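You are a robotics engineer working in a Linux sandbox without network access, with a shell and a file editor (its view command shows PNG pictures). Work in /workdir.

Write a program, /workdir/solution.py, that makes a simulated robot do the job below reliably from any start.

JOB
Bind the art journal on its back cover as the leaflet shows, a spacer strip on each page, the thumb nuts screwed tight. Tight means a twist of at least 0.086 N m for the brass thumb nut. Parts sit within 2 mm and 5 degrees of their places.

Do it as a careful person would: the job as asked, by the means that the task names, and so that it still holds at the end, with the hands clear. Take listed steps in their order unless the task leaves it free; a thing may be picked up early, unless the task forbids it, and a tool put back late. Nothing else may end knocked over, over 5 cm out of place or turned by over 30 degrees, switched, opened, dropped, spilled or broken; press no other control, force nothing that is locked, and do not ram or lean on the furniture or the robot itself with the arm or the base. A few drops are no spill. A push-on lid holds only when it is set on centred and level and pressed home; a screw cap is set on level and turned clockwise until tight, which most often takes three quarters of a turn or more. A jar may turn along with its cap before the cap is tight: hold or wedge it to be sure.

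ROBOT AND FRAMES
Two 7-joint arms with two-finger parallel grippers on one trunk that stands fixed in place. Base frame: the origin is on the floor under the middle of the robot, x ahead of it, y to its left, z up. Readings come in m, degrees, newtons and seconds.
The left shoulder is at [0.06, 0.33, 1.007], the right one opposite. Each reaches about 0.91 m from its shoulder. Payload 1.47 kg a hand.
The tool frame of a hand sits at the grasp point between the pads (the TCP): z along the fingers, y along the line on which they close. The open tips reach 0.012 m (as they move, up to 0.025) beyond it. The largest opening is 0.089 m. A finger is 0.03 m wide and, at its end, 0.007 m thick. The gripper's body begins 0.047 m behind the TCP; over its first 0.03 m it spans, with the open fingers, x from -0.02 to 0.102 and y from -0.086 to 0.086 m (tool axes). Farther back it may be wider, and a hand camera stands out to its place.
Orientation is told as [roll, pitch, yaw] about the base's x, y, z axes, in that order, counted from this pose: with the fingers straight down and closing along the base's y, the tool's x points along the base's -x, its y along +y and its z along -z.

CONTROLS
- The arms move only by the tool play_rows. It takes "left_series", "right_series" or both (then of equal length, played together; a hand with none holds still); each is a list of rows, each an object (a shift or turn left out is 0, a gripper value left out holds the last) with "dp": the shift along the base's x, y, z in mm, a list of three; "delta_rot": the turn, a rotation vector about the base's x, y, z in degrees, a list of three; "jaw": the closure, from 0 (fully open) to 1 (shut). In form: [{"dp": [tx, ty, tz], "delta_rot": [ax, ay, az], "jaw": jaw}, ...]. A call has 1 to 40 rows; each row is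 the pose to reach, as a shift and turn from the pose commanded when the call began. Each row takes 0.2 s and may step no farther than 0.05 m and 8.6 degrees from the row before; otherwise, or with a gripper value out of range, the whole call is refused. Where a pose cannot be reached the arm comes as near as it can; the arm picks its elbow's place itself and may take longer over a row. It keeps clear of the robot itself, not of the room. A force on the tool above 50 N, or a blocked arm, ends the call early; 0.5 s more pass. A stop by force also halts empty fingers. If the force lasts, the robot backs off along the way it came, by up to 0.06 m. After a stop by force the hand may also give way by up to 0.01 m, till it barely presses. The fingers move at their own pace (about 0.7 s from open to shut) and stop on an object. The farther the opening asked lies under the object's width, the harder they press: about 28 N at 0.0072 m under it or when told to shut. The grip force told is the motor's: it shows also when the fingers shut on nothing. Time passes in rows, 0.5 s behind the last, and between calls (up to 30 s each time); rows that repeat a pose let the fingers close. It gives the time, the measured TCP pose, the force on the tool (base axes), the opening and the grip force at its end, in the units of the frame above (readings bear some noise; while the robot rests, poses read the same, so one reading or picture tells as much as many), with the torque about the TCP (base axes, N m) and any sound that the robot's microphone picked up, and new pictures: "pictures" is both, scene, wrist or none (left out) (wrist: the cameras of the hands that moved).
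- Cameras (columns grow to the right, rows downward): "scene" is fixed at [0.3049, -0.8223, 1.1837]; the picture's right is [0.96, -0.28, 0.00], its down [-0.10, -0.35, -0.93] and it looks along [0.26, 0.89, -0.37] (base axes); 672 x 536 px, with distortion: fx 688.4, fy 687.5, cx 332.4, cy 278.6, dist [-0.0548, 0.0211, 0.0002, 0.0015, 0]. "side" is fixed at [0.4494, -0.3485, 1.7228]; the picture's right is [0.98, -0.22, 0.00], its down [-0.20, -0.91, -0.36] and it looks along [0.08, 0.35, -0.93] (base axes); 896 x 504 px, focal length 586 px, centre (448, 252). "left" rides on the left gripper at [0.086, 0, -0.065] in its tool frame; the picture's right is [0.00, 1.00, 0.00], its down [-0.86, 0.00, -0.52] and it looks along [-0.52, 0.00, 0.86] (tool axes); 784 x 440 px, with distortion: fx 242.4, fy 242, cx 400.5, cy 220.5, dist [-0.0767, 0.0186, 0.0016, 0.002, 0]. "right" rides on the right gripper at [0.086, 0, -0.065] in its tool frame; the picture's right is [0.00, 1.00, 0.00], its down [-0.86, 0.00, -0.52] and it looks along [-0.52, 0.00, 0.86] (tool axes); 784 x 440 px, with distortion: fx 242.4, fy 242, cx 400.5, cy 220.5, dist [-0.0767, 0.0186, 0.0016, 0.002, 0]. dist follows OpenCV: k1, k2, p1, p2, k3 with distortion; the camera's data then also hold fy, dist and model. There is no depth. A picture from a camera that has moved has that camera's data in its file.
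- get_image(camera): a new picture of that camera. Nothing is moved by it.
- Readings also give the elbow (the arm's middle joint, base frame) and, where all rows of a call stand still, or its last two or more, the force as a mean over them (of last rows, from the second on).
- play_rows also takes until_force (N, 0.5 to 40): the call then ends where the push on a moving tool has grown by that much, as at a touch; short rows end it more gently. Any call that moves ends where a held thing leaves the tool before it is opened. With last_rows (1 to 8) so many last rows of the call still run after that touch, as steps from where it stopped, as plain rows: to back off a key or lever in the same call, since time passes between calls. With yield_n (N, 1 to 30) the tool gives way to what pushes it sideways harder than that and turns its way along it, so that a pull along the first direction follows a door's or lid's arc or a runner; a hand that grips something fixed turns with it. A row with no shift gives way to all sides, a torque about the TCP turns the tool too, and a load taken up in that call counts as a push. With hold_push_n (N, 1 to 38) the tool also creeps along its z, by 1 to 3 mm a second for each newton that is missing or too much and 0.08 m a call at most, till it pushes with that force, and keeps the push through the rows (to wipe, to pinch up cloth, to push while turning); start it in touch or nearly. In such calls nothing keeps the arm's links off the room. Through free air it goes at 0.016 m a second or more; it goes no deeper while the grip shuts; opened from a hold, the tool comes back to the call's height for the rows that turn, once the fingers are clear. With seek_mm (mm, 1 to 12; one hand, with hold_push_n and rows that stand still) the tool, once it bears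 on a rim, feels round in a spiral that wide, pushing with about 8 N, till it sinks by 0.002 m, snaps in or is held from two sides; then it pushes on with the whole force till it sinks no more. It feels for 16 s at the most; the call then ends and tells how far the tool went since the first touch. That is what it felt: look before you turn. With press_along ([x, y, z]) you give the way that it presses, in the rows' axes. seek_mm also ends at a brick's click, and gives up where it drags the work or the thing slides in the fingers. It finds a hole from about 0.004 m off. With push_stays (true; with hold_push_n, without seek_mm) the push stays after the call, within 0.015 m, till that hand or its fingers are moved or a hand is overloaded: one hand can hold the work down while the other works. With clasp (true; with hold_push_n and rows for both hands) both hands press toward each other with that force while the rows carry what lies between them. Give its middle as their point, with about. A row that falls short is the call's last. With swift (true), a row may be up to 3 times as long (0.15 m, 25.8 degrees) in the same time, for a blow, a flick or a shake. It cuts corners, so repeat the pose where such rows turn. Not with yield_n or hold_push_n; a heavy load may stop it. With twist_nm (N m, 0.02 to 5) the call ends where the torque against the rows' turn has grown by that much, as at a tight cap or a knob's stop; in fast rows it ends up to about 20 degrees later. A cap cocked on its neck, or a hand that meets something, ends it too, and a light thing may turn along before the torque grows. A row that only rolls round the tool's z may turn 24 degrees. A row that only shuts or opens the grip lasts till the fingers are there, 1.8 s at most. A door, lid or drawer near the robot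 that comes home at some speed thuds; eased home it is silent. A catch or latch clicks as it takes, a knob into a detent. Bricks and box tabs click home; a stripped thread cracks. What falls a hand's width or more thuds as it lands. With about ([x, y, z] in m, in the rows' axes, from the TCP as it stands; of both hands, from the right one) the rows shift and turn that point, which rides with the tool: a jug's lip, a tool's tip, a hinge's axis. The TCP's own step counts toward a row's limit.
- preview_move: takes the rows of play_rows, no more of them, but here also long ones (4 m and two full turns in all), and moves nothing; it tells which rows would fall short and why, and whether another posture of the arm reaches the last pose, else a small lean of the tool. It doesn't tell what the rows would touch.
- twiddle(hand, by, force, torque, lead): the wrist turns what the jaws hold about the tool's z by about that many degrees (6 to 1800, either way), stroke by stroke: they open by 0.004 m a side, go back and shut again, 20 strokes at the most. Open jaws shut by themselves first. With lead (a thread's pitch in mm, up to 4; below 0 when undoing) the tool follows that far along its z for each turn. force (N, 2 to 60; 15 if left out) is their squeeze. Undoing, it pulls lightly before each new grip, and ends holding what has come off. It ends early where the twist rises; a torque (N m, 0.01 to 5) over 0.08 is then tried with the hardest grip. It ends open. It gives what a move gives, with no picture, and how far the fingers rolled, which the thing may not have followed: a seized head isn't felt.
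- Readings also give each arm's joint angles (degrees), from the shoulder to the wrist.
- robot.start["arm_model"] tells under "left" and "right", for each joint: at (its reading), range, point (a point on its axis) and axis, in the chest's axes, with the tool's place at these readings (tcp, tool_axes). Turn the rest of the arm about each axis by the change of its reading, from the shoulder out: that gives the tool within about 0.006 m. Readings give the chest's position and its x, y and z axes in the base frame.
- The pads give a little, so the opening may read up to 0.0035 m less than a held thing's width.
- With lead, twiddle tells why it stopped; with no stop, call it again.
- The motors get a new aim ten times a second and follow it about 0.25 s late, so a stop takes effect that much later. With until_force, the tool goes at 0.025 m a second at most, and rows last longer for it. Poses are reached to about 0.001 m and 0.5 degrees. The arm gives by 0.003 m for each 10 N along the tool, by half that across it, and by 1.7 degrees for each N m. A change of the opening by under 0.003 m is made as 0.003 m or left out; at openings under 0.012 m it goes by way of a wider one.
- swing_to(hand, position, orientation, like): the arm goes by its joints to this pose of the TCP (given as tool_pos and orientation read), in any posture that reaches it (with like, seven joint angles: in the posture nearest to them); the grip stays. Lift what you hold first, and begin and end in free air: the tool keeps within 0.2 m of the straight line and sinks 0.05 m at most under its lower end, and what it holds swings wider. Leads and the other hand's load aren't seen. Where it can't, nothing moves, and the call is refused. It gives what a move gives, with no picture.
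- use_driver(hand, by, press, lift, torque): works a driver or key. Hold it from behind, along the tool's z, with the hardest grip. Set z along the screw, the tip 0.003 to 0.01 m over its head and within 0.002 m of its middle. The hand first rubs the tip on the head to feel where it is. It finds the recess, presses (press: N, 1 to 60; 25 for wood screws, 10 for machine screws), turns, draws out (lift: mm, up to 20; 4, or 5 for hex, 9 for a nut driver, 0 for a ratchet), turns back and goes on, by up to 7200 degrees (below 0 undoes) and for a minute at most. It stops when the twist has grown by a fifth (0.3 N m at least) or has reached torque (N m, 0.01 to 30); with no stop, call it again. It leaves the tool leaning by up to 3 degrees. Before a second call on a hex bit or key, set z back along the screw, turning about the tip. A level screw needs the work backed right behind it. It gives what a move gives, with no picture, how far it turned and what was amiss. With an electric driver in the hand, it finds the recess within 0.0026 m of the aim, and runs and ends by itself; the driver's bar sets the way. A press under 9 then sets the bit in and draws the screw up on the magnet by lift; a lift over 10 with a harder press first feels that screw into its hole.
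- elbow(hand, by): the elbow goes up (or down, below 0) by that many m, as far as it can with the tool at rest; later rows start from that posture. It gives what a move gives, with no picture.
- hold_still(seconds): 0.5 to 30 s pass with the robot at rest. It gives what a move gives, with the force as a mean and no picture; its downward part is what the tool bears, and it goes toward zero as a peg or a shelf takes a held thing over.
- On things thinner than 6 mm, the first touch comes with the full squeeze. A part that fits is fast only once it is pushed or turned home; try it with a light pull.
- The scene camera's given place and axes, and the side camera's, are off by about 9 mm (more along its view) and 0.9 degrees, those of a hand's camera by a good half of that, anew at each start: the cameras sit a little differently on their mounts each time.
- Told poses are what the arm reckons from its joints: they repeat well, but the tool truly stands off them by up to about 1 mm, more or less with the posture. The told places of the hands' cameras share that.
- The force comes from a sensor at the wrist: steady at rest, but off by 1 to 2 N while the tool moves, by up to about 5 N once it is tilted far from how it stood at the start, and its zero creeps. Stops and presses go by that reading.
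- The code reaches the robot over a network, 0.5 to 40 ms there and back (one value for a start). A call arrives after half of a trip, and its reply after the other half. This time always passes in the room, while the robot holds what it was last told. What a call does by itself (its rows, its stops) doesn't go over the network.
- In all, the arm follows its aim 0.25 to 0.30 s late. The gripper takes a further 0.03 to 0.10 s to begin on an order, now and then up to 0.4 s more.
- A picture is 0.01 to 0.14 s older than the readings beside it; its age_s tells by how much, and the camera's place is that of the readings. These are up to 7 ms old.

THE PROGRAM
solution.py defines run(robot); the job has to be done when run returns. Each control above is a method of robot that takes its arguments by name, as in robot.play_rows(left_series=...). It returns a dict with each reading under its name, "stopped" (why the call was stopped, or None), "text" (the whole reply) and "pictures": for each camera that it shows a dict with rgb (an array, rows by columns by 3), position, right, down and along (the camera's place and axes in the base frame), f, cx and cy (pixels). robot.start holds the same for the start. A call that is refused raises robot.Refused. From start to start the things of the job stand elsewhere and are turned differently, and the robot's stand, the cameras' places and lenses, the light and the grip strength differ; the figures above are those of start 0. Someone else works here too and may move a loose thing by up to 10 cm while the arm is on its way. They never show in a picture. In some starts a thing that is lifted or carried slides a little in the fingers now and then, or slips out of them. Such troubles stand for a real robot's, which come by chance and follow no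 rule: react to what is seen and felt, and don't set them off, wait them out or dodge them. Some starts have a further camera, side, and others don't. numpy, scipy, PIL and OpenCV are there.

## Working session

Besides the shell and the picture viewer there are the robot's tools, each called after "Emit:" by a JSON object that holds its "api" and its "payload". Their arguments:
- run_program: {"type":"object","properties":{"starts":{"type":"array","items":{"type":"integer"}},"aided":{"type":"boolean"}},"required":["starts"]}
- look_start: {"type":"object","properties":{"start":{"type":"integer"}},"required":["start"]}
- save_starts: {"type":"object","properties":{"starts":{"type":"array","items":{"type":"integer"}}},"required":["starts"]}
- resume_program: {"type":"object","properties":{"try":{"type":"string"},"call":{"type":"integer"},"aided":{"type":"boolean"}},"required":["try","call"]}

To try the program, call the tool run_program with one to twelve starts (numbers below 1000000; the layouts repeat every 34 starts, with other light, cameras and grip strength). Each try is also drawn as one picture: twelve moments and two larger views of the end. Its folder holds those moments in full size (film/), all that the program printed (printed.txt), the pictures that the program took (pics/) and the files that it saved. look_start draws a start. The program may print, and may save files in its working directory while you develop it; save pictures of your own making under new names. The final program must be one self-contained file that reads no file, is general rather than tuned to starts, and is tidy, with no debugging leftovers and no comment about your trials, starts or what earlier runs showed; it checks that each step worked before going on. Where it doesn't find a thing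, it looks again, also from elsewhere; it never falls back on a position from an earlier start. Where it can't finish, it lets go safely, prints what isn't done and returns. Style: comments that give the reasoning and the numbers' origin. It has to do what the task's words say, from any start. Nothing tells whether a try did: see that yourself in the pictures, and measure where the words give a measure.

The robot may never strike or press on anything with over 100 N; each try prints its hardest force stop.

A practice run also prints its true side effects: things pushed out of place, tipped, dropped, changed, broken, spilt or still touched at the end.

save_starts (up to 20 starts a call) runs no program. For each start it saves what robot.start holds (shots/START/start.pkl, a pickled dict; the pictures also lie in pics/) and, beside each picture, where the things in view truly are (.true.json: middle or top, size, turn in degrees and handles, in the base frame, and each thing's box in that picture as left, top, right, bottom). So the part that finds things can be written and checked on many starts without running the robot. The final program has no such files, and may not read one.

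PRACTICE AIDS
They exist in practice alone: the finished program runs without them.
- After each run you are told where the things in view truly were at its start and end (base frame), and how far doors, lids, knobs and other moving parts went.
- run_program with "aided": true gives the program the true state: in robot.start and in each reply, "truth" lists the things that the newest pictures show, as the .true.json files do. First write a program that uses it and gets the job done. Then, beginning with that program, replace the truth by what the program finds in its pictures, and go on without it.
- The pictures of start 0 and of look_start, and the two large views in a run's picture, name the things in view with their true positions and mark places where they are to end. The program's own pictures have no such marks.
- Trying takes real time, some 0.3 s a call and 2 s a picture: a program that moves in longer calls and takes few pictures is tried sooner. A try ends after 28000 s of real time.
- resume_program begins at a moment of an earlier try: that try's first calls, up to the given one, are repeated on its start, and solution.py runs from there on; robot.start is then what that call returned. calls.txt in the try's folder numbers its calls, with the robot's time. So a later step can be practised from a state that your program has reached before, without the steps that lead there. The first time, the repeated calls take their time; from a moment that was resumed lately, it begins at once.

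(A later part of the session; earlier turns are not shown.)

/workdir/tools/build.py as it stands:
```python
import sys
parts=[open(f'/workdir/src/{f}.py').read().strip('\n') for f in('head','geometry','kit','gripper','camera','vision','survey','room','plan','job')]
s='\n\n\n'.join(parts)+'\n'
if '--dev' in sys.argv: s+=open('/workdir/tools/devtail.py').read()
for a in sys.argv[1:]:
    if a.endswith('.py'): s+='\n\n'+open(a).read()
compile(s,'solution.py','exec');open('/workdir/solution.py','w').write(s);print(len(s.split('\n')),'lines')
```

```bash
cd /workdir; python3 tools/build.py; sed -n 1,520p solution.py
```

```text
1735 lines
"""Binds the art journal as its leaflet shows: on the back cover's two posts go the blue, yellow, green
and pink pages with a spacer strip on each, then the front cover, two washers and two thumb nuts.

1. The fixed cameras give the bench roughly. Each hand then looks over its half of it, finds from its
   own pictures how its camera really sits, and the parts are found by their colours and outlines.
2. Each part is measured again from close by, pinched across its width, measured once more between the
   fingers, and lowered over the posts by touch. A picture or a touch shows that it lies as it should.
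3. Each nut is felt onto its post and turned down in strokes until the wrist feels it tight.

A part that has slipped or been moved is looked for, pushed clear if the fingers have no room, and taken anew.
"""
from collections import namedtuple
from functools import cache, cached_property
from itertools import combinations, product

import cv2
import numpy as np
from scipy.ndimage import binary_fill_holes
from scipy.optimize import least_squares, linprog
from scipy.spatial.transform import Rotation as Rot


# ---------------------------------------------------------------------------------------------
# Poses are 4 x 4 matrices in the base frame; lengths in m, angles in degrees.
# ---------------------------------------------------------------------------------------------
X, Y, Z = np.eye(3)


def unit(v):
    return v / np.maximum(np.linalg.norm(v, axis=-1, keepdims=True), 1e-12)


def wrap(degrees):
    return (degrees + 180.0) % 360.0 - 180.0


def azimuth(v):
    return np.degrees(np.arctan2(v[..., 1], v[..., 0]))


def ramp(value, zero, one):
    return np.clip((value - zero) / (one - zero), 0.0, 1.0)


def shift(*xyz):
    pose = np.eye(4)
    pose[:3, 3] = np.ravel(xyz)
    return pose


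def turn(axis, degrees=1.0):
    pose = np.eye(4)
    pose[:3, :3] = cv2.Rodrigues(np.radians(np.multiply(axis, float(degrees))))[0]
    return pose


def turn_between(start, end):
    return Rot.from_matrix(end[:3, :3] @ start[:3, :3].T).as_rotvec(degrees=True)


def apply(pose, points):
    return points @ pose[:3, :3].T + pose[:3, 3]


def invert(pose):
    return np.linalg.inv(pose)


def tilt(pose):
    return np.degrees(np.arccos(np.clip(pose[2, 2], -1, 1)))


def level(pose):
    return shift(pose[:3, 3]) @ turn(Z, azimuth(pose[:3, 0]))


def unrolled(pose):
    """The pose turned about its x until its y is level."""
    return pose @ turn(X, -np.degrees(np.arctan2(pose[2, 1], pose[2, 2])))


def distance(a, b):
    return np.linalg.norm(a[:3, 3] - b[:3, 3])


def placed(poses, points):
    """The points under each of many poses."""
    return np.einsum("nij,mj->nmi", poses[:, :3, :3], points) + poses[:, None, :3, 3]


def circle(radius, z, count=48):
    angles = np.linspace(0, 2 * np.pi, count, endpoint=False)
    return np.c_[radius * np.cos(angles), radius * np.sin(angles), np.full(count, z)]


def corners_of(length, width, height, is_round=False):
    if is_round:
        return np.r_[circle(width / 2, height), circle(width / 2, 0)]
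    return np.array(list(product((-0.5, 0.5), (-0.5, 0.5), (0, 1)))) * (length, width, height)


# ---------------------------------------------------------------------------------------------
# The kit. Sizes are the parts' own, in m. A part's frame sits at the middle of its underside,
# x along its length, y toward the spine, z up; `spine` is how far its holes lie off the middle.
# A tint is (log red/green, log blue/green, log green) against the pale board in the same picture,
# which cancels light and colour cast; the bounds are drawn halfway to the next colour on the table.
# ---------------------------------------------------------------------------------------------
Kind = namedtuple("Kind", "name length width thick spine tint round")
BACK = Kind("back cover", 0.126, 0.058, 0.003, 0.019, ((-0.52, -0.21), (0.5, 1.05), (-4, -0.7)), False)
FRONT = BACK._replace(name="front cover")
BLUE = Kind("blue page", 0.120, 0.055, 0.0023, 0.0185, ((-3, -0.5), (0.42, 3), (-3, 1)), False)
YELLOW = BLUE._replace(name="yellow page", tint=((-0.25, 0.28), (-6, -0.55), (-1.6, 1)))
GREEN = BLUE._replace(name="green page", tint=((-3, -0.25), (-0.9, -0.05), (-3, 1)))
PINK = BLUE._replace(name="pink page", tint=((0.2, 3), (0.33, 3), (-3, 1)))
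STRIP = Kind("spacer strip", 0.120, 0.015, 0.003, 0.0, ((0.075, 0.25), (-0.09, 0.13), (-2.2, -0.15)), False)
WASHER = Kind("washer", 0.019, 0.019, 0.003, 0.0, ((-0.28, -0.055), (0.11, 0.45), (-1.3, 1)), True)
NUT = Kind("thumb nut", 0.018, 0.018, 0.010, 0.0, ((-0.25, 0.8), (-3, -0.3), (-3, 1)), True)
PAGES = (BLUE, YELLOW, GREEN, PINK)
GOLD = ((-0.22, 0.18), (-3, -0.3), (-3, 1))    # a nut's top; its wall mirrors the reddish wood
PALE = ((-0.08, 0.065), (-0.11, 0.12), (-1.2, 0.4))   # the boards, as against the orange table

# The leaflet's steps 2 to 12, from the back cover up.
STEPS = (BLUE, STRIP, YELLOW, STRIP, GREEN, STRIP, PINK, STRIP, FRONT, WASHER, WASHER, NUT, NUT)

HOLE = 0.006          # the holes' diameter; the posts are 5 mm thick and 3.2 mm at the tip
POSTS = (-0.042, 0.042)
POST_TOP = 0.038      # above the back cover's underside
SHOULDER = 0.0295     # here the thin threaded tip ends in a flat step
CHAMFER = 0.00045     # on a washer's rim
NUT_SINKS = 0.003     # a nut slips this far over the tip before its thread begins
PITCH = 0.0008
ART = 0.003           # the collage on a page and the dome on a nut stand this much higher at most
REST = 0.008          # the parts and the back cover lie this high above the board, on small rests
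BOARD = 0.009         # the board's thickness
LEAFLET = (0.420, 0.297)   # A3


# ---------------------------------------------------------------------------------------------
# The hands. A hand's pose is thought of as the bearing of its camera from the TCP (0 is away
# from the robot) with the fingers straight down, followed by a lean about a level axis.
# ---------------------------------------------------------------------------------------------
WIDEST = 0.089
DOWN = turn(X, 180)          # fingers down, camera at bearing 0
TOLD_ZERO = turn(Y, 180)     # the pose that orientations are told from
FELL_SHORT = "it fell short"


def tip_length(opening):
    """How far the fingertips reach beyond the TCP (found by touch): they swing on a linkage."""
    return np.interp(opening, [0, 0.018, 0.036, 0.055, 0.071, 0.089], [0.0245, 0.0254, 0.0247, 0.0222, 0.0187, 0.0124])


def hand_bodies(opening):
    """Corners of the convex bodies that a hand's own camera sees, in the tool frame:
    the pads, the ribs on their backs, the links and the palm."""
    tip, half = tip_length(opening), opening / 2
    pad = list(product((-0.015, 0.015), (half, half + 0.0065), (tip, tip - 0.038)))
    rib = list(product((-0.010, 0.010), (half + 0.0065, half + 0.014), (tip - 0.008, tip - 0.038)))
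    link = [(x, y, z) for x in (-0.014, 0.014)
            for y, z in ((half + 0.004, tip - 0.035), (half + 0.022, tip - 0.040), (0.012, -0.065), (0.066 + 0.45 * half, -0.065))]
    palm = [(x * wide, y, z) for x in (-1, 1) for y in (-0.055, 0.055) for wide, z in ((0.026, -0.047), (0.031, -0.07))]
    return [np.array(body) * (1, side, 1) for body in (pad, rib, link) for side in (1, -1)] + [np.array(palm)]


@cache
def hand_points(opening):
    """Points about 5 mm apart on those bodies, on the camera, on the box at the hand's back and on the wrist."""
    boxes = [((0.070, 0.104), (-0.015, 0.015), (-0.047, -0.082)), ((-0.063, -0.03), (-0.02, 0.02), (-0.075, -0.115))]
    points = np.vstack([np.linspace(a, b, 2 + int(np.linalg.norm(a - b) / 0.005))
                        for body in hand_bodies(opening) + [np.array(list(product(*box))) for box in boxes]
                        for a, b in combinations(body, 2) if np.sum(abs(a - b) > 1e-6) <= 2])
    wrist = [circle(0.045, z, 16) for z in np.linspace(-0.10, -0.28, 7)]
    return np.vstack([points[np.unique(np.round(points / 0.003), axis=0, return_index=True)[1]], *wrist])


def hand_pose(position, bearing, lean=(0, 0, 0)):
    return shift(position) @ turn(lean) @ turn(Z, bearing) @ DOWN


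def bearing_and_lean(pose):
    lean = unit(np.cross(-Z, pose[:3, 2])) * (180 - tilt(pose))
    return azimuth((turn(-lean) @ pose)[:3, 0]), lean


def glide(start, end, step=0.04):
    """Poses along the straight way, `step` m and 8 degrees apart at most (a row may take 50 mm and 8.6).

    The camera never swings through bearing 180, where the last joint has its stop.
    """
    a, b = (np.r_[pose[:3, 3], np.hstack(bearing_and_lean(pose))] for pose in (start, end))
    count = max(np.linalg.norm((b - a)[:3]) / step, (abs(b[3] - a[3]) + np.linalg.norm((b - a)[4:])) / 8, 1)
    return [hand_pose(v[:3], v[3], v[4:]) for v in np.linspace(a, b, int(np.ceil(count)) + 1)[1:]]


class Hand:
    def __init__(self, robot, name):
        self.robot, self.name, self.reading = robot, name, robot.start
        self.side = 1 if name == "left" else -1
        arm = robot.start["arm_model"][name]
        shoulder, elbow, wrist = (np.array(arm["point"][joint]) for joint in (0, 3, 4))
        self.shoulder = shoulder + robot.start["chest position"]
        self.arm_length = np.linalg.norm(elbow - shoulder) + np.linalg.norm(wrist - elbow)
        along = self.measured[:3, 2]
        self.wrist_behind = (arm["tcp"] - wrist) @ along
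        self.wrist_beside = np.linalg.norm(np.cross(arm["tcp"] - wrist, along))
        self.aim, self.readings_taken = self.measured, 1
        self.opening = WIDEST
        self.mount, self.board_tint = np.zeros(6), None
        # Out of the other arm's way: at shoulder height, a forearm ahead and a little outward.
        self.parking = hand_pose(self.shoulder + (0.45, 0.16 * self.side, 0), -90 * self.side)

    def read(self, key):
        return np.array(self.reading[f"{self.name}_{key}"])

    @property
    def measured(self):
        pose = shift(self.read("tool_pos"))
        pose[:3, :3] = Rot.from_euler("xyz", self.read("orientation"), degrees=True).as_matrix()
        return pose @ TOLD_ZERO

    @property
    def bearing(self):
        return bearing_and_lean(self.aim)[0]

    def holds(self, kind):
        """Whether the jaws, told to grip, stand as wide as this part. The pads give by up to 3.5 mm,
        and a page that is held askew is narrower still."""
        less = 0.006 if kind.width > 0.03 else 0.0035
        return self.opening < kind.width - 0.005 and -less < self.read("gripper_width") - kind.width < 0.002

    def unfold(self):
        """Go to the parking place with the elbow up and the joints in the middle of their ranges.
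        From a posture with the elbow out, the first joint meets its stop on the way across the bench."""
        angles = Rot.from_matrix((self.parking @ TOLD_ZERO)[:3, :3]).as_euler("xyz", degrees=True)
        self.reading = self.robot.swing_to(hand=self.name, position=list(self.parking[:3, 3]), orientation=list(angles),
                                           like=[0, 0, 0, 100, 0, 80, -90])
        self.follow(self.parking, self.reading["stopped"])

    def spare_reach(self, pose):
        """By how many m the arm is longer than this pose needs; below 0 it falls short.

        The wrist joint can lie anywhere on a circle round the tool's axis. A pose with the camera
        within 40 degrees of facing the shoulder is too near the last joint's stop and counts as out of reach.
        """
        outward = pose[:3, 3] - self.shoulder
        bearing = bearing_and_lean(pose)[0]
        if abs(bearing - azimuth(outward)) > 140 or abs(bearing) > 170:
            return -1.0
        along = outward @ pose[:3, 2] - self.wrist_behind
        across = np.linalg.norm(np.cross(outward, pose[:3, 2])) - self.wrist_beside
        return self.arm_length - np.hypot(along, across)

    def play(self, poses, opening=None, **options):
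        """Go through the poses, a row each. Returns why the arm was stopped, or None."""
        for first in range(0, len(poses), 40):
            chunk = poses[first:first + 40]
            rows = [{"dp": list(1000 * (pose[:3, 3] - self.aim[:3, 3])), "delta_rot": list(turn_between(self.aim, pose))}
                    for pose in chunk]
            if opening is not None:
                self.opening = min(opening, WIDEST)
                rows[0]["jaw"] = 1 - self.opening / WIDEST
            self.reading = self.robot.play_rows(**{f"{self.name}_series": rows}, **options)
            self.follow(chunk[-1], self.reading["stopped"])
            if self.reading["stopped"] or distance(self.aim, chunk[-1]) > 0.01:
                return self.reading["stopped"] or FELL_SHORT
        return None

    def follow(self, goal, stopped):
        """Keep track of the commanded pose, which the rows count from and no reading tells.

        A move ends some 0.4 mm off it at random, so readings are averaged in; where the robot
        itself has changed the aim, the average starts anew.
        """
        measured = self.measured
        off, turned = measured[:3, 3] - goal[:3, 3], turn_between(goal, measured)
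        astray = stopped or np.linalg.norm(off) > 0.0025 or np.linalg.norm(turned) > 1.5
        self.readings_taken = 1 if astray else min(self.readings_taken + 1, 8)
        self.aim = turn(turned / self.readings_taken) @ goal
        self.aim[:3, 3] = goal[:3, 3] + off / self.readings_taken

    def move(self, pose, opening=None, step=0.04, **options):
        return self.play(glide(self.aim, pose, step), opening, **options)

    def rise(self, by, **options):
        return self.move(shift(0, 0, by) @ self.aim, **options)

    def sink(self, pose):
        """Go down to a pose until something is touched, slowly enough to stop within a mm. Returns the height left."""
        self.move(pose, step=0.0015, until_force=3)
        return self.measured[2, 3] - pose[2, 3]

    def seek(self, goal):
        """From a touch above the goal, let the robot feel round for a hole and follow it down. Returns the height left.
        If the part were free already, it would feel round at the bottom instead; so it first has to bear a push."""
        light = self.read("wrist_force")[2]
        self.rise(-0.002)
        if self.read("wrist_force")[2] > light + 1:
            self.play([self.aim] * 2, hold_push_n=3, seek_mm=2.5, press_along=[0, 0, -1])
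            self.follow(self.measured, True)
        return self.sink(shift(0, 0, goal[2, 3] - self.aim[2, 3]) @ self.aim)

    def rub_down(self, goal, enough, widths):
        """Sink toward the goal; while more than `enough` is left, spiral out from the touch and in again, so wide
        each time, to find a hole too shallow for seek(). The arm gives 0.3 mm for each N, so this presses with 3 to 5 N.
        The book is dragged along within its 1.5 mm of play, which counts against the width. Returns the height left."""
        height = self.sink(goal)
        touch = shift(0, 0, height) @ goal
        for width in widths:
            if height > enough:
                self.play([shift(width * out * np.cos(0.9 * row), width * out * np.sin(0.9 * row), -0.0009 - 0.0007 * out) @ touch
                           for row, out in enumerate(1 - abs(np.linspace(-0.9, 1, 40)))], until_force=9)
                height = self.sink(goal)
        return height

    def set_jaws(self, opening):
        return self.play([self.aim] * 2, opening)

    def grip(self, kind):
        """Shut on a part with full force, which the jaws have from 7.2 mm under its width. On a wide part they
        are sent no farther: if one pad missed it, the other would shove it along. Tells whether they hold it."""
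        self.set_jaws(kind.width - 0.009 if kind.width > 0.03 else 0.0)
        return self.holds(kind)

    def view(self, picture):
        bodies = [apply(self.measured, body) for body in hand_bodies(self.read("gripper_width"))]
        return View(picture, bodies, self.mount, self.board_tint)

    def rest(self):
        self.reading = self.robot.hold_still(seconds=0.5)

    def look(self):
        """A picture with the arm at rest: pictures are older than the pose told with them."""
        self.rest()
        return self.view(self.robot.get_image(camera=self.name)["pictures"][self.name])


BOARD_TINT = (0.23, -0.46, 5.0)   # the board's own tint, before a camera's cast and exposure


def mean_seen(values):
    values = np.ravel(values)
    return np.nanmean(values) if np.isfinite(values).any() else np.nan


class View:
    """One picture, the place of the camera that took it, and the convex bodies of the hand that hide part of it."""

    def __init__(self, picture, bodies=(), mount=np.zeros(6), board=None):
        self.rgb = picture["rgb"]
        self.focal = np.array([picture["f"], picture.get("fy") or picture["f"]])
        self.centre = np.array([picture["cx"], picture["cy"]])
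        self.dist = np.array(picture.get("dist") if picture.get("dist") is not None else np.zeros(5), float)
        self.origin = np.array(picture["position"], float)
        self.axes = Rot.from_matrix(np.transpose([picture[k] for k in ("right", "down", "along")])).as_matrix()
        self.bodies, self.board, self.alike = bodies, board, {}
        self.remount(mount)

    def remount(self, mount):
        """Correct the camera's pose by a shift and a rotation vector in its own axes."""
        self.origin = self.origin + self.axes @ mount[:3]
        self.axes = self.axes @ Rot.from_rotvec(mount[3:]).as_matrix()
        self.hide([])

    def hide(self, bodies):
        """Take no notice of what shows where these convex bodies are."""
        self.bodies = [*self.bodies, *bodies]
        hidden = np.zeros(self.rgb.shape[:2], np.uint8)
        for corners in self.bodies:
            cv2.fillConvexPoly(hidden, cv2.convexHull(self.project(corners).round().astype(np.int32)), 1)
        self.hidden = cv2.dilate(hidden, np.ones((3, 3), np.uint8))

    def sample(self, image, pixels):
        """Values of an image of this view at pixels; NaN outside it and behind the hand."""
        u, v = pixels.astype(np.float32).transpose(2, 0, 1)
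        values = cv2.remap(image, u, v, cv2.INTER_LINEAR)
        values[cv2.remap(self.hidden, u, v, cv2.INTER_NEAREST, borderValue=1) > 0] = np.nan
        return values

    @cached_property
    def colour(self):
        return cv2.GaussianBlur(self.rgb.astype(np.float32), (0, 0), 0.6)

    def raw_tint(self):
        red, green, blue = np.log(self.colour + 4).transpose(2, 0, 1)
        return np.dstack([red - green, blue - green, green])

    def find_board_tint(self):
        """How the lit board shows in this picture: the commonest tint near the board's own."""
        some, board = self.raw_tint()[::3, ::3].reshape(-1, 3), np.array(BOARD_TINT)
        for spread in (0.13, 0.08, 0.06):
            alike = some[np.hypot(some[:, 0] - board[0], (some[:, 1] - board[1]) / 1.5) < spread]
            if len(alike) > 50:
                board = np.median(alike[alike[:, 2] >= np.percentile(alike[:, 2], 70)], axis=0)
        return board

    @cached_property
    def tint(self):
        """The tint against the board's. Shade is lit by the warm room, so it is redder and less blue; that is taken out."""
        tint = self.raw_tint() - (self.find_board_tint() if self.board is None else self.board)
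        return (tint + tint[..., 2:].clip(-1.5, 0) * (0.07, -0.1, 0)).astype(np.float32)

    def likeness(self, bounds):
        """0 to 1 for each pixel: does its tint lie within these (softened) bounds?"""
        if bounds not in self.alike:
            alike = np.ones(self.hidden.shape, np.float32)
            for channel, (low, high) in zip(self.tint.transpose(2, 0, 1), bounds):
                for bound, inward in ((low, 1), (high, -1)):
                    soft = inward * (0.025 + 0.12 * abs(bound))
                    alike *= ramp(channel, bound - soft, bound + soft)
            if bounds in (NUT.tint, GOLD):   # the highlight on brass has the colour of the lamp
                alike[binary_fill_holes(alike > 0.5) & (self.tint[..., 2] > 0)] = 1.0
            self.alike[bounds] = (255 * alike).astype(np.uint8)   # a dozen views keep a dozen of these each
        return self.alike[bounds] / np.float32(255)

    def share(self, bounds, points):
        """How much of what shows at these points has this tint; NaN if none of them shows."""
        return mean_seen(self.sample(self.likeness(bounds), self.project(points)[None]))

    def project(self, points):
        local = (points - self.origin) @ self.axes
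        xy = np.clip(local[..., :2] / np.maximum(local[..., 2:], 1e-4), -4.0, 4.0)
        x, y = xy[..., 0], xy[..., 1]
        k1, k2, p1, p2, k3 = self.dist
        r2 = x * x + y * y
        gain = 1 + r2 * (k1 + r2 * (k2 + r2 * k3))
        return np.stack([x * gain + 2 * p1 * x * y + p2 * (r2 + 2 * x * x),
                         y * gain + 2 * p2 * x * y + p1 * (r2 + 2 * y * y)], -1) * self.focal + self.centre

    def rays(self, pixels):
        """Unit rays through pixels, in the camera's own axes."""
        flat = cv2.undistortPointsIter(((pixels - self.centre) / self.focal)[:, None], np.eye(3), self.dist,
                                       None, None, (cv2.TERM_CRITERIA_COUNT, 30, 0))[:, 0]
        return unit(np.c_[flat, np.ones(len(flat))])


def calibrate(views):
    """Find how a hand camera really sits on its mount, from pictures of the still scene.

    Two rays to the same spot of texture must meet; the mount is chosen so that they do. Returns
    the mount's correction and the spots' places, or None if the pictures do not settle it.
    """
    sift = cv2.SIFT_create(contrastThreshold=0.015, enable_precise_upscale=True)
    features = []
    for view in views:
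        spots, marks = sift.detectAndCompute(cv2.cvtColor(view.rgb, cv2.COLOR_RGB2GRAY), 1 - view.hidden)
        features.append((view.rays(np.array([s.pt for s in spots])), marks))
    pairs = [(i, j, features[i][0][best.queryIdx], features[j][0][best.trainIdx])
             for i in range(len(views)) for j in range(i)
             for best, second in cv2.BFMatcher().knnMatch(features[i][1], features[j][1], k=2)
             if best.distance < 0.7 * second.distance]
    first, second, ray1, ray2 = map(np.array, zip(*pairs))
    origins, axes = np.array([v.origin for v in views]), np.array([v.axes for v in views])

    def meet(mount):
        origin, frame = origins + axes @ mount[:3], axes @ Rot.from_rotvec(mount[3:]).as_matrix()
        a, b = np.einsum("nij,nj->ni", frame[first], ray1), np.einsum("nij,nj->ni", frame[second], ray2)
        base, normal = origin[second] - origin[first], np.cross(a, b)
        sine = np.linalg.norm(normal, axis=1) + 1e-9
        far1, far2 = ((np.cross(base, r) * normal).sum(1) / sine ** 2 for r in (b, a))
        miss = (base * normal).sum(1) / sine / np.hypot(far1, far2) * views[0].focal[0]
        sound = (np.minimum(far1, far2) > 0.08) & (np.maximum(far1, far2) < 1.5) & (sine > 0.05)
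        return miss, sound, origin[first] + a * far1[:, None]

    mount = np.zeros(6)
    for pixels in (6.0, 1.5, 0.5):
        miss, sound, _ = meet(mount)
        keep = sound & (abs(miss) < 3 * pixels)
        fit = least_squares(lambda m: meet(m)[0][keep], mount, loss="cauchy", f_scale=pixels, x_scale=0.002)
        mount = fit.x
    miss, sound, places = meet(mount)
    keep = sound & (abs(miss) < 0.7)
    doubt = 0.4 * np.sqrt(np.diag(np.linalg.pinv(fit.jac.T @ fit.jac)))   # for rays good to 0.4 pixels
    return (mount, places[keep]) if keep.sum() > 100 and doubt[:3].max() < 0.0006 else None


PLAIN = 0.8   # a match of tint this good proves a part even if its edges are faint, as those of brass on wood can be


def plan_view(views, tints, plane, half, cell):
    """Lay the views over one another on a plane. For each tint: +1 where it shows, -1 where not, 0 unseen."""
    xs, ys = (np.arange(-int(h / cell), int(h / cell) + 1) * cell for h in half)
    points = apply(plane, np.dstack([*np.meshgrid(xs, ys), np.zeros((len(ys), len(xs)))]))
    total, weights = np.zeros((len(tints), len(ys), len(xs)), np.float32), 1e-9
    for view in views:
        pixels, sight = view.project(points), view.origin - points
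        shown = np.array([view.sample(view.likeness(tint), pixels) for tint in tints])
        # A view counts by the pixels that it spends on a cell.
        weight = ~np.isnan(shown[0]) * view.focal[0] ** 2 * abs(sight @ plane[:3, 2]) / np.linalg.norm(sight, axis=2) ** 3
        total += (2 * np.nan_to_num(shown) - 1) * weight
        weights = weights + weight
    return (total / weights).astype(np.float32), points


def stencil(kind, degrees, cell):
    """Weights that sum to +1/2 over a part's outline and to -1/2 over a band around it."""
    band = max(0.004, 2 * cell)
    gap = kind.thick / 4   # seen at a slant, a thick part covers more than its footprint
    steps = int((np.hypot(kind.length, kind.width) / 2 + 2 * band) / cell)
    x, y = np.meshgrid(*[np.arange(-steps, steps + 1) * cell] * 2)
    if kind.round:
        outside = np.hypot(x, y) - kind.width / 2
    else:
        c, s = np.cos(np.radians(degrees)), np.sin(np.radians(degrees))
        outside = np.maximum(abs(c * x + s * y) - kind.length / 2, abs(c * y - s * x) - kind.width / 2)
    inner, near, far = (ramp(outside, limit + cell / 2, limit - cell / 2) for limit in (0, gap, gap + band))
    around = far - near
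    return (inner / inner.sum() - around / around.sum()).astype(np.float32) / 2


def search(views, kind, centre, half, swing=90, cell=0.001, count=1):
    """The best places for a part in the plane of pose `centre`, within `half` (m, along its x and y)
    and `swing` degrees of it, as (score, pose), the best first. An empty board scores 0, a perfect match 1."""
    to_top = shift(0, 0, kind.thick * (0.5 if kind is NUT else 1.0))
    margin = np.hypot(kind.length, kind.width) / 2 + 0.005
    (shown,), points = plan_view(views, [kind.tint], centre @ to_top, np.add(half, margin), cell)
    angles = [0.0] if kind.round else np.arange(-swing, swing + 1, 3.0)
    best, angle = np.full(shown.shape, -1.0), np.zeros(shown.shape)
    for degrees in angles:
        score = cv2.filter2D(shown, -1, stencil(kind, degrees, cell), borderType=cv2.BORDER_CONSTANT)
        angle[score > best] = degrees
```

```bash
cd /workdir; sed -n 520,960p solution.py
```

```text
        angle[score > best] = degrees
        best = np.maximum(best, score)
    local = apply(invert(centre), points)
    best[(abs(local[..., :2]) > np.add(half, cell)).any(axis=2)] = -1.0
    found = []
    for _ in range(count):
        spot = np.unravel_index(np.argmax(best), best.shape)
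        pose = centre @ shift(*local[spot][:2], 0) @ turn(Z, angle[spot])
        found.append((best[spot], pose))
        apart = abs(apply(invert(pose), points)[..., :2])
        best[(apart < 0.9 * np.array([kind.length, kind.width])).all(axis=2)] = -1.0
    return found


def edges_of(kind, pose, view):
    """Points on the edges that a part shows to this view (in the part's frame), the edges' outward
    normals in the picture, and on which of the part's four sides each point lies."""
    corners = corners_of(kind.length, kind.width, kind.thick, kind.round)
    if kind is WASHER:
        corners = np.vstack([circle(kind.width / 2 - inset, z) for inset, z in
                             ((CHAMFER, 0), (0, CHAMFER), (0, kind.thick - CHAMFER), (CHAMFER, kind.thick))])
    local = (apply(pose, corners) - view.origin) @ view.axes
    hull = corners[cv2.convexHull((1000 * local[:, :2] / local[:, 2:]).astype(np.float32), returnPoints=False)[:, 0]]
    loops = [hull, circle(HOLE / 2, kind.thick, 24)] if kind is WASHER else [hull]
    segments = [ends for loop in loops for ends in zip(loop, np.roll(loop, -1, axis=0))]
    points, ahead = [], []
    for a, b in segments:
        length = np.linalg.norm(b - a)
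        steps = max(30 if length > 0.014 else 1, round(length / 0.0015))   # a strip's short ends must count too
        points += [a + (b - a) * (i + 0.5) / steps for i in range(steps)]
        ahead += [(b - a) / length * 1e-4] * steps
    points = np.array(points)
    along = unit(view.project(apply(pose, points + ahead)) - view.project(apply(pose, points)))
    sides = np.round(azimuth(points / (kind.length, kind.width, 1)) / 90) % 4
    return points, np.c_[along[:, 1], -along[:, 0]], sides


def sharpness(inner, outer):
    """The step in colour across an edge, as a share of the brightness there."""
    return np.linalg.norm(outer - inner, axis=-1) / ((inner + outer).mean(axis=-1) / 2 + 30)


def best_on_edges(views, kind, poses, handicaps):
    """Of these neighbouring poses, the one whose edges lie on the sharpest steps of colour, side by side."""
    scores = []
    for view in views:
        points, normals, sides = edges_of(kind, poses[np.argmin(handicaps)], view)
        pixels = np.vstack([view.project(placed(some, points)).astype(np.float32) for some in np.array_split(poses, 10)])
        sharp = np.nan_to_num(sharpness(*(view.sample(view.colour, pixels + k * normals) for k in (-0.7, 0.7))), nan=0.02)
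        scores += [(sharp / (sharp + 0.12))[:, sides == side].mean(axis=1) for side in np.unique(sides)]
    return poses[np.argmax(np.mean(scores, axis=0) - handicaps)]


def edge_offsets(view, kind, pixels, normals, window):
    """How far out along each normal the part's edge lies (pixels), and how clear it is (0 to 1; NaN unseen).

    The edge is the steepest change of colour, preferring one where the part's own hue ends.
    """
    steps = np.arange(-window - 3, window + 3.01, 0.5)
    line = pixels[:, None] + normals[:, None] * steps[:, None]
    colour, alike = view.sample(view.colour, line), view.sample(view.likeness(kind.tint), line)
    seen = ~np.isnan(alike[:, abs(steps) <= 1.5]).any(axis=1)
    span = len(steps) - 12

    def at(values, k):
        return values[:, 6 + k:6 + k + span]

    slope = np.nan_to_num(np.linalg.norm(at(colour, 1) - at(colour, -1), axis=2))
    slope /= np.nan_to_num(colour).mean(axis=(1, 2))[:, None] + 30
    ends = np.clip(sum(np.nan_to_num(at(alike, -k) - at(alike, k)) for k in (3, 4, 5, 6)) / 4, 0, 1)
    peak = (slope >= np.roll(slope, 1, axis=1)) & (slope > np.roll(slope, -1, axis=1))
    peak[:, [0, -1]] = False
    score = peak * slope / (slope + 0.08) * (0.25 + ends) * np.exp(-0.5 * (steps[6:-6] / (1.2 * window)) ** 2)
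    rows, best = np.arange(len(pixels)), score.argmax(axis=1).clip(1, span - 2)
    before, top, after = (slope[rows, best + k] for k in (-1, 0, 1))
    offset = steps[6 + best] + 0.25 * np.clip((after - before) / np.maximum(2 * top - before - after, 1e-6), -1, 1)
    clear = peak[rows, best] * ramp(top, 0.02, 0.06) * (0.6 + 0.4 * ramp(ends[rows, best], 0.1, 0.5))
    return offset, np.where(seen, clear, np.nan)


Fit = namedtuple("Fit", "pose support seen doubt bias")


def fit_outline(views, kind, pose, slack, windows=(7, 5, 3, 2, 1.5)):
    """Lay a part's outline on its edges in the views. `slack` is how far the pose may be off:
    along its own x, y, z (m) and about them (degrees). A seventh unknown takes up the fraction of a
    pixel by which blur moves all edges outward or inward."""
    def moved(x):
        return pose @ shift(x[:3]) @ turn(x[3:6])

    slack = np.r_[slack, 0.15]
    x, nudges = np.zeros(7), np.diag([1e-4] * 3 + [0.1] * 3 + [0])[:6]
    for window in windows:
        slopes, offsets, clear, sides = [], [], [], []
        for view in views:
            points, normals, side = edges_of(kind, moved(x), view)
            pixels = view.project(apply(moved(x), points))
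            offset, weight = edge_offsets(view, kind, pixels + x[6] * normals, normals, window)
            slopes.append(np.transpose([((view.project(apply(moved(x + n), points)) - pixels) * normals).sum(1) / n.max()
                                        for n in nudges] + [np.ones(len(points))]))
            offsets.append(offset)
            clear.append(weight)
            sides.append(side)
        slopes, offsets, clear, sides = map(np.concatenate, (slopes, offsets, clear, sides))
        step = np.zeros(7)
        for width in np.linspace(1.0, 0.4, 6) * window:
            # Neighbouring points share their errors, so each counts as good to 1.5 pixels only.
            weight = np.nan_to_num(clear) / (1 + ((offsets - slopes @ step) / width) ** 2) ** 2 / 1.5 ** 2
            normal = slopes.T @ (slopes * weight[:, None]) + np.diag(slack ** -2.0)
            step = np.linalg.solve(normal, slopes.T @ (weight * offsets) - x / slack ** 2)
        x = x + step
    agree = clear * (abs(offsets - slopes @ step) < 0.8)
    seen = [agree[(sides == side) & ~np.isnan(agree)] for side in range(4)]
    support = np.array([a.mean() if len(a) >= 5 else np.nan for a in seen])
    return Fit(moved(x), support, np.mean(~np.isnan(agree)), np.sqrt(np.diag(np.linalg.inv(normal)))[:6], x[6])


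def spine_side(views, kind, pose):
    """The pose or its half turn, whichever has the holes (on the back cover: the posts) where they show."""
    def evidence(pose):
        if kind is BACK:
            shafts = np.array([(x, kind.spine, z) for x in POSTS for z in np.linspace(0.008, POST_TOP, 15)])
            return mean_seen([view.share(NUT.tint, apply(pose, shafts)) for view in views])
        return mean_seen([np.median(sharpness(*(view.sample(view.colour, view.project(apply(pose, ring))[None]) for ring in rings)))
                          for view in views for x in POSTS
                          for rings in [[circle(r * HOLE, kind.thick, 16) + (x, kind.spine, 0) for r in (0.25, 0.75)]]])

    other = pose @ turn(Z, 180)
    return other if kind.spine and evidence(other) > evidence(pose) + 0.2 else pose


def is_sure(fit):
    """Three sides of a part at least show an edge where the fitted outline runs."""
    return np.sum(fit.support > 0.45) >= min(3, np.isfinite(fit.support).sum()) >= 2


def see_held(view, grip, pose):
    """Where a part is between the pads. They fix it crosswise, but it may slide and tip between them."""
    kind, pivot = grip.kind, shift(grip.offset, 0, 0)
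    grid = np.array(list(product(np.arange(-0.012, 0.0121, 0.0005), [0] if kind.round else np.arange(-8, 8.1),
                                 np.arange(-0.006, 0.0061, 0.001))))
    poses = np.array([pose @ pivot @ shift(x, 0, z) @ turn(Y, tip) @ invert(pivot) for x, tip, z in grid])
    # One view can hardly tell along from down for a small part; of the two, down is the likelier slide.
    pose = best_on_edges([view], kind, poses, 0.04 * np.linalg.norm(grid / (0.004, 8, 0.008), axis=1))
    return fit_outline([view], kind, pose, (0.0007, 0.0005, 0.001, 1, 1, 1), (2.5, 2, 1.5))


def see_stacked(views, kind, pose, slack):
    """Where a sheet lies on the book, if within 3 mm sideways and `slack` in height of the pose."""
    aside = np.arange(-0.003, 0.0031, 0.0005)
    grid = np.array(list(product(aside, aside, np.linspace(-slack, slack, 5), (-1, 0, 1))))
    poses = np.array([pose @ shift(x, y, z) @ turn(Z, yaw) for x, y, z, yaw in grid])
    pose = best_on_edges(views, kind, poses, 0.02 * np.linalg.norm(grid / (0.003, 0.003, slack, 2), axis=1))
    return fit_outline(views, kind, pose, (0.001, 0.001, slack / 2, 0.7, 0.3, 1), (2.5, 2, 1.5))


def shows(views, kind, fit):
    """Whether the part is there: its edges where they were fitted, and its tint within them."""
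    inside = apply(fit.pose, outline(kind, -0.003))
    return is_sure(fit) and mean_seen([view.share(kind.tint, inside) for view in views]) > 0.3


def see_near(views, kind, pose):
    """The part, if it lies about where this pose says, and still does in the newest view; else None."""
    score, place = search(views, kind, pose, (max(kind.length / 4, 0.008), 0.008), swing=9)[0]
    fits = [fit_outline(views, kind, guess, (0.003, 0.003, 0.002, 0.7, 0.7, 2)) for guess in (pose, place)]
    fits = [fit for fit in fits if shows(views[-1:], kind, fit) or score > PLAIN and distance(fit.pose, place) < 0.003]
    return max(fits, key=lambda fit: np.nansum(fit.support)).pose if fits else None


def outline(kind, grown, count=48):
    """Points round a part at half its height, on an outline grown by so much."""
    if kind.round:
        return circle(kind.width / 2 + grown, kind.thick / 2, count)
    square = circle(1, 0, count) / abs(circle(1, 0, count)).max(axis=1, keepdims=True)
    return square * (kind.length / 2 + grown, kind.width / 2 + grown, 0) + kind.thick / 2 * Z


def lean_to_fit(views, kind, pose):
    """From a level guess, shift and tilt a part until its tint shows within its outline and not round it.
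    Each round draws poses round the best tenth of the last. Returns the score, as of search(), and the pose."""
    grown = np.array([-0.005, -0.0025, -0.0007, 0.0018, 0.003, 0.005])
    points, weights = np.vstack([outline(kind, by) for by in grown]), np.repeat(-np.sign(grown), 48) / (48 * len(grown))
    random = np.random.default_rng(0)
    mean, spread = np.zeros(6), np.diag([0.007, 0.007, 0.007, 20, 15, 6]) ** 2
    for _ in range(14):
        drawn = random.multivariate_normal(mean, spread, 300)
        poses = np.array([pose @ shift(x[:3]) @ turn(x[3:] * (1, 1, not kind.round)) for x in drawn])
        shown = [2 * view.sample(view.likeness(kind.tint), view.project(placed(poses, points))) - 1 for view in views]
        scores = np.nan_to_num(shown).mean(axis=0) @ weights
        best = drawn[np.argsort(scores)[-30:]]
        mean, spread = best.mean(axis=0), 0.8 * np.cov(best.T) + 0.3 * spread
    return scores.max(), poses[scores.argmax()]


def dome_up(views, pose):
    """A nut's pose or its reverse, whichever has the bore where a dark spot shows and the dome where none does.
    The bore is 50 to 90 per cent darker than the face round it; the dome's darkest spot, under 30."""
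    def evidence(pose):
        rings = placed(pose[None], np.vstack([circle(radius, 0, 16) for radius in (0.0005, 0.0015, 0.0025, 0.0035, 0.0055)]))
        shown = [view.sample(view.colour, view.project(rings))[0].mean(axis=1)
                 for view in views if unit(pose[:3, 3] - view.origin) @ pose[:3, 2] > 0.3]
        return np.nan_to_num(mean_seen([1 - bright[:-16].min() / np.median(bright[-16:]) for bright in shown]) - 0.4)

    return max(pose, pose @ shift(0, 0, NUT.thick) @ turn(X, 180), key=evidence)


def fit_nut(views, pose):
    """A nut near this level pose. It stands on an end unless it fits well, and clearly better, on its side."""
    standing = fit_outline(views, NUT, pose, (0.003, 0.003, 0.003, 0.1, 0.1, 2))
    middle = shift(0, 0, NUT.thick / 2)
    lying = max((fit_outline(views, NUT, pose @ middle @ turn(Z, yaw) @ turn(Y, 90) @ invert(middle), (0.003, 0.003, 0.003, 15, 15, 2))
                 for yaw in range(0, 180, 20)), key=lambda fit: np.nansum(fit.support))
    fit = lying if mean_seen(lying.support) > np.fmax(0.65, mean_seen(standing.support) + 0.12) else standing
    return fit._replace(pose=dome_up(views, fit.pose))


def fit_aslant(views, kind, pose):
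    """A sheet or washer near this pose. Across a narrow one a tilt hardly shows,
    so that is taken to lie flat unless it then fits clearly worse."""
    fit = fit_outline(views, kind, pose, (0.003, 0.003, 0.003, 4, 4, 2), (5, 3, 2, 1.5))
    flat, tips = (level(fit.pose), 0.1) if kind.round else (unrolled(fit.pose), 4)
    flat = fit_outline(views, kind, flat, (0.002, 0.002, 0.002, 0.1, tips, 2), (3, 2, 1.5))
    return flat if kind.width < 0.02 and mean_seen(flat.support) > mean_seen(fit.support) - 0.12 else fit


def see_astray(views, kind, around):
    """A part that was dropped or moved, within 12 cm of the level pose `around` at the height of the
    rests: it may lie on the table, on other parts or against the posts. None if it does not show."""
    hits = [hit for z in np.arange(-REST - BOARD, POST_TOP, BOARD)
            for hit in search(views, kind, around @ shift(0, 0, z), (0.12, 0.12), cell=0.002, count=2)]
    hits = [hit if kind is NUT else lean_to_fit(views, kind, hit[1]) for hit in sorted(hits, key=lambda hit: -hit[0])[:5]]
    for score, pose in sorted(hits, key=lambda hit: -hit[0]):
        fit = fit_nut(views, pose) if kind is NUT else fit_aslant(views, kind, pose)
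        if score > (0.25 if is_sure(fit) else PLAIN):
            return fit.pose
    return None


# ---------------------------------------------------------------------------------------------
# Finding the things. `bench` is a level frame under the back cover's middle, x away from the robot.
# ---------------------------------------------------------------------------------------------
def find_bench(views):
    """The bench, to a few cm, from far-off views; None if they do not show it.

    The four pages show in the same place in all views only on the plane in which they lie. The
    back cover is the plate on that plane that is navy all over; the front one bears a label.
    """
    def pages_at(height):   # looked for in all that the arms can reach in front of the robot
        shown, points = plan_view(views, [page.tint for page in PAGES], shift(0.65, 0, height), (0.40, 0.70), 0.006)
        scores = [cv2.blur(s, (11, 11)) for s in shown]
        return sum(s.max() for s in scores), [points.reshape(-1, 3)[s.argmax()] for s in scores]

    height = max(np.arange(0.60, 0.96, 0.02), key=lambda h: pages_at(h)[0])
    height = max(height + np.arange(-0.015, 0.016, 0.005), key=lambda h: pages_at(h)[0])
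    pages, places = pages_at(height)
    middle = shift(np.mean(places, axis=0) - BLUE.thick * Z) @ turn(Z, -90)
    score, pose = search(views, BACK, middle, (0.30, 0.20), swing=45, cell=0.004)[0]
    return pose @ turn(Z, 90) if pages > 0 and score > 0.2 else None


def find_level(spots, bench):
    """The height of the pages' undersides: most of the texture near the bench is the art on them."""
    heights = spots[(abs(apply(invert(bench), spots)) < (0.15, 0.35, 0.06)).all(axis=1), 2]
    alike = abs(heights - heights[:, None]) < 0.003
    return np.median(heights[alike[alike.sum(axis=1).argmax()]]) - BLUE.thick


def find_leaflet(spots, bench):
    """The middle of the leaflet's lower edge (x across it, y up it, z out of it), or None: most
    of the textured spots above and behind the board lie on its plane."""
    local = apply(invert(bench), spots)
    spots = spots[(local[:, 2] > 0.02) & (local[:, 0] > 0) & (np.linalg.norm(local, axis=1) < 0.5)]
    if len(spots) < 30:
        return None
    threes = spots[np.random.default_rng(0).integers(len(spots), size=(300, 3))]
    normals = np.cross(threes[:, 1] - threes[:, 0], threes[:, 2] - threes[:, 0])
    on = abs(spots @ normals.T - (threes[:, 0] * normals).sum(1)) < 0.003 * np.linalg.norm(normals, axis=1)
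    spots = spots[on[:, on.sum(0).argmax()]]
    normal = np.linalg.svd(spots - spots.mean(0), full_matrices=False)[2][2]
    normal *= np.sign(normal[2])
    across = unit(np.cross(Z, normal))
    pose = shift(spots.mean(0))
    pose[:3, :3] = np.transpose([across, np.cross(normal, across), normal])
    # Its margins are blank, so it is taken to stand as nearly behind the book as the print allows.
    printed, half = apply(invert(pose), spots)[:, 0], LEAFLET[0] / 2
    middle = np.clip((invert(pose) @ bench)[0, 3], np.percentile(printed, 99) - half, np.percentile(printed, 1) + half)
    return pose @ shift(middle, (bench[2, 3] - REST - pose[2, 3]) / pose[2, 1], 0)


def covers(kind, pose, point, margin=0.0):
    return (abs(apply(invert(pose), point)[:2]) < (kind.length / 2 + margin, kind.width / 2 + margin)).all()


def find_parts(views, kind, bench, others, drops):
    """All parts of a kind that lie flat, these `drops` under the height of the rests, as (score, pose),
    the best first. `others` are parts known to be there, whose art must not be mistaken for one."""
    least = {STRIP: 0.5, WASHER: 0.6, NUT: 0.5}.get(kind, 0.3)   # between a part's score and the best of the clutter
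    found = [hit for drop in drops
             for hit in search(views, kind, bench @ shift(0, 0, -drop) @ turn(Z, -90), (0.42, 0.25), cell=0.002, count=12)]
    parts = []
    for score, pose in sorted(found, key=lambda hit: -hit[0]):
        taken = [(part.kind, part.pose) for part in others] + [(kind, known) for _, known in parts]
        if score < least or any(covers(*known, pose[:3, 3], 0.004) for known in taken):
            continue
        top = apply(pose, circle(0.005, kind.thick))
        if kind is not NUT or mean_seen([view.share(GOLD, top) for view in views]) > 0.3:
            parts.append((score, pose))
    return parts


class Part:
    def __init__(self, kind, pose):
        self.kind, self.pose = kind, pose
        self.home = pose   # where it lay at first, on its rests
        self.lost = False  # if so, the pose is only where it was last known to be
        self.missed = []   # poses in which a hand failed to get hold of it
        self.aimed_at = []   # places toward which it was pushed


# ---------------------------------------------------------------------------------------------
# What the hands must keep clear of.
# ---------------------------------------------------------------------------------------------
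def body_of(kind):
    """The corners of the space that a part takes up, in its own frame."""
    return corners_of(kind.length, kind.width, kind.thick + (ART if kind is NUT else 0), kind.round)


def fixtures_of(part):
    """The bodies that stay where a part lay: the rests under it, or the back cover's brackets and posts."""
    if part.kind is BACK:
        posts = [corners_of(HOLE, HOLE, POST_TOP, True) + (x, BACK.spine, 0) for x in POSTS]
        brackets = [corners_of(*size, BACK.thick) + np.multiply(place, (*corner, 0)) for corner in product((-1, 1), repeat=2)
                    for size, place in (((0.018, 0.004), (0.059, 0.032, 0)), ((0.004, 0.018), (0.066, 0.025, 0)))]
        return [apply(part.pose, body) for body in posts + brackets]
    if part.kind is NUT:
        return []
    if part.kind is WASHER:   # a pedestal with a pin through the hole
        return [apply(part.home, corners_of(0.012, 0.012, WASHER.thick, True))]
    apart, length, width = (0.054, 0.010, 0.011) if part.kind is STRIP else (0.0305, 0.008, 0.030)
    return [apply(part.home, corners_of(length, width, 0) + (x, 0, 0)) for x in (-apart, apart)]


class Room:
    """A map of heights round the bench, the leaflet that leans behind it, and the wall behind that."""
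    HALF, CELL = np.array([0.40, 0.60]), 0.001

    def __init__(self, views, bench, leaflet):
        self.bench, self.leaflet = bench, leaflet
        self.level = bench[2, 3]
        # The leaflet's top comes no nearer to the wall than this, so the wall is taken to begin there.
        self.wall = (invert(bench) @ leaflet @ shift(0, LEAFLET[1], 0))[0, 3] + 0.04
        (pale,), _ = plan_view(views, [PALE], bench @ shift(0, 0, -REST), self.HALF, 2 * self.CELL)
        pale = cv2.morphologyEx(cv2.resize(pale, None, fx=2, fy=2), cv2.MORPH_OPEN, np.ones((9, 9), np.uint8))
        self.ground = np.where(pale < 0, self.level - REST - BOARD, self.level - REST).astype(np.float32)
        for outline in cv2.findContours((pale > 0).astype(np.uint8), cv2.RETR_EXTERNAL, cv2.CHAIN_APPROX_SIMPLE)[0]:
            board = cv2.boxPoints(cv2.minAreaRect(outline))   # a board goes on under the parts that hide it
            cv2.fillConvexPoly(self.ground, board.round().astype(np.int32), self.level - REST)

    def cells(self, points):
        cells = np.round((apply(invert(self.bench), points)[:, :2] + self.HALF) / self.CELL)
        return np.clip(cells, 0, 2 * self.HALF / self.CELL).astype(np.int32)

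    def heights(self, parts, without, margin):
        """The map with the parts and fixtures on it, all grown sideways by a margin."""
        bodies = [apply(part.pose, body_of(part.kind)) for part in parts if part is not without]
        heights = self.ground.copy()
        for body in sorted(bodies + [b for part in parts for b in fixtures_of(part)], key=lambda b: b[:, 2].max()):
            cv2.fillConvexPoly(heights, cv2.convexHull(self.cells(body)), float(body[:, 2].max()))
        return cv2.dilate(heights, cv2.getStructuringElement(cv2.MORPH_ELLIPSE, [2 * round(margin / self.CELL) + 1] * 2))

    def above(self, heights, points):
        """How high each point is above the map."""
        return points[:, 2] - heights[tuple(self.cells(points).T[::-1])]

    def sideroom(self, points):
        """How far the points stay from the wall and from the leaflet, which has its stand behind it."""
        across, up, out = apply(invert(self.leaflet), points).T
        leaflet = np.max([abs(across) - LEAFLET[0] / 2, up - LEAFLET[1], out], axis=0)
        return min(leaflet.min(), self.wall - apply(invert(self.bench), points)[:, 0].max())

    def cruising(self, pose, points, load=None):
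        """The pose, raised until these points of the tool pass over the posts with nuts on them. A round part
        could turn over or roll off if it fell from there, so away from the book it is carried just above the rests."""
        points = apply(pose, points)
        if not (load and load.round):
            return shift(0, 0, max(0.0, self.level + POST_TOP + 0.017 - points[:, 2].min())) @ pose
        apart = (abs(apply(invert(self.bench), points)[:, :2]) - (BACK.width / 2, BACK.length / 2)).max(axis=1)
        floor = self.level + 0.012 + (POST_TOP + 0.005) * ramp(apart, 0.055, 0.015)
        return shift(0, 0, (floor - points[:, 2]).max()) @ pose

    def way(self, hand, goal, points, load):
        """Poses at cruising height from over the hand to over the goal, drawn back from the leaflet if need be.
        A page is carried along the free lane in front of the posts: if it falls there, it lies flat and unharmed."""
        def ahead(pose):
            return (invert(self.bench) @ pose)[0, 3]

        def room(pose):
            return min(0.015, 0.015 + hand.spare_reach(pose), self.sideroom(apply(pose, points)))

        start, end = ends = self.cruising(hand.aim, points, load), self.cruising(goal, points, load)
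        lane = [shift(self.bench[:3, 0] * (-0.016 - ahead(pose))) @ pose for pose in ends]
        back = [shift(self.bench[:3, 0] * min(0.0, -0.05 - ahead(pose))) @ pose for pose in ends]
        in_lane = load is not None and load.width > 0.03 and distance(*ends) > 0.03
        ways = [[self.cruising(pose, points, load) for a, b in zip([start] + stops, stops + [end])
                 for pose in glide(a, b, 0.02 if load else 0.04)]
                for stops in [lane] * int(in_lane) + [[], back[1:], back[:1], back]]
        return max(ways, key=lambda poses: round(min(map(room, poses)), 3))


# ---------------------------------------------------------------------------------------------
# Choosing a grasp. The pads pinch a part across its width. The far parts lie beyond the reach of
# an upright hand, so the hand may roll about the line on which it closes: the pads then stay flat
# on the part's edges, and the wrist comes some 5 mm nearer to the shoulder for each degree.
# ---------------------------------------------------------------------------------------------
APPROACH = 0.007   # the jaws come down this much wider than the part, which is seen to about 1 mm
PUSHING = 0.002    # their opening while they push a part; shut on nothing, they would press on each other
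RUN_UP = 0.005     # they come down this far behind the part that they push


class Grip:
    """A way to hold a kind of part: the point `spot` of the pads' lower edge lies under the point
    `offset` of the part's middle line, and the hand is rolled and pitched about it."""

    def __init__(self, kind, roll, spot=0.0, offset=0.0, pitch=0.0):
        self.kind, self.offset = kind, offset
        self.roll = roll
        spot -= 0.0003 * roll   # of a rolled pad, the low end does the holding
        # The pads' lowest corner goes 7.8 mm under the part's top: a slide of 4 mm does not lose it
        # then, and the rests leave that much room. A rolled pad overlaps less, so it gets 1 mm more.
        corner = (0.015 + np.sign(roll) * spot) * abs(np.sin(np.radians(roll)))
        self.below = -0.002 if kind is NUT else 0.0078 - kind.thick + min(0.00004 * abs(roll), 0.001) - corner
        self.pose = (shift(offset, 0, -self.below) @ turn(X, pitch) @ turn(Y, -roll) @ DOWN
                     @ shift(-spot, 0, -tip_length(kind.width)))
        self.opening = kind.width + APPROACH
        # Where the pads get hold: of a long edge 3 mm from their low corners, of a round part at the spot.
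        along = np.clip(-0.012 * np.sign(roll), spot - (kind.length - kind.width) / 2, spot + (kind.length - kind.width) / 2)
        self.holding = np.array([(along, side * kind.width / 2, tip_length(kind.width)) for side in (1, -1)])
        # Leaning counts against a grip, the more so with the camera on the low side.
        self.handicap = max(roll, -1.5 * roll) + 1500 * abs(spot) + 500 * abs(offset) + 10 * abs(pitch)
```

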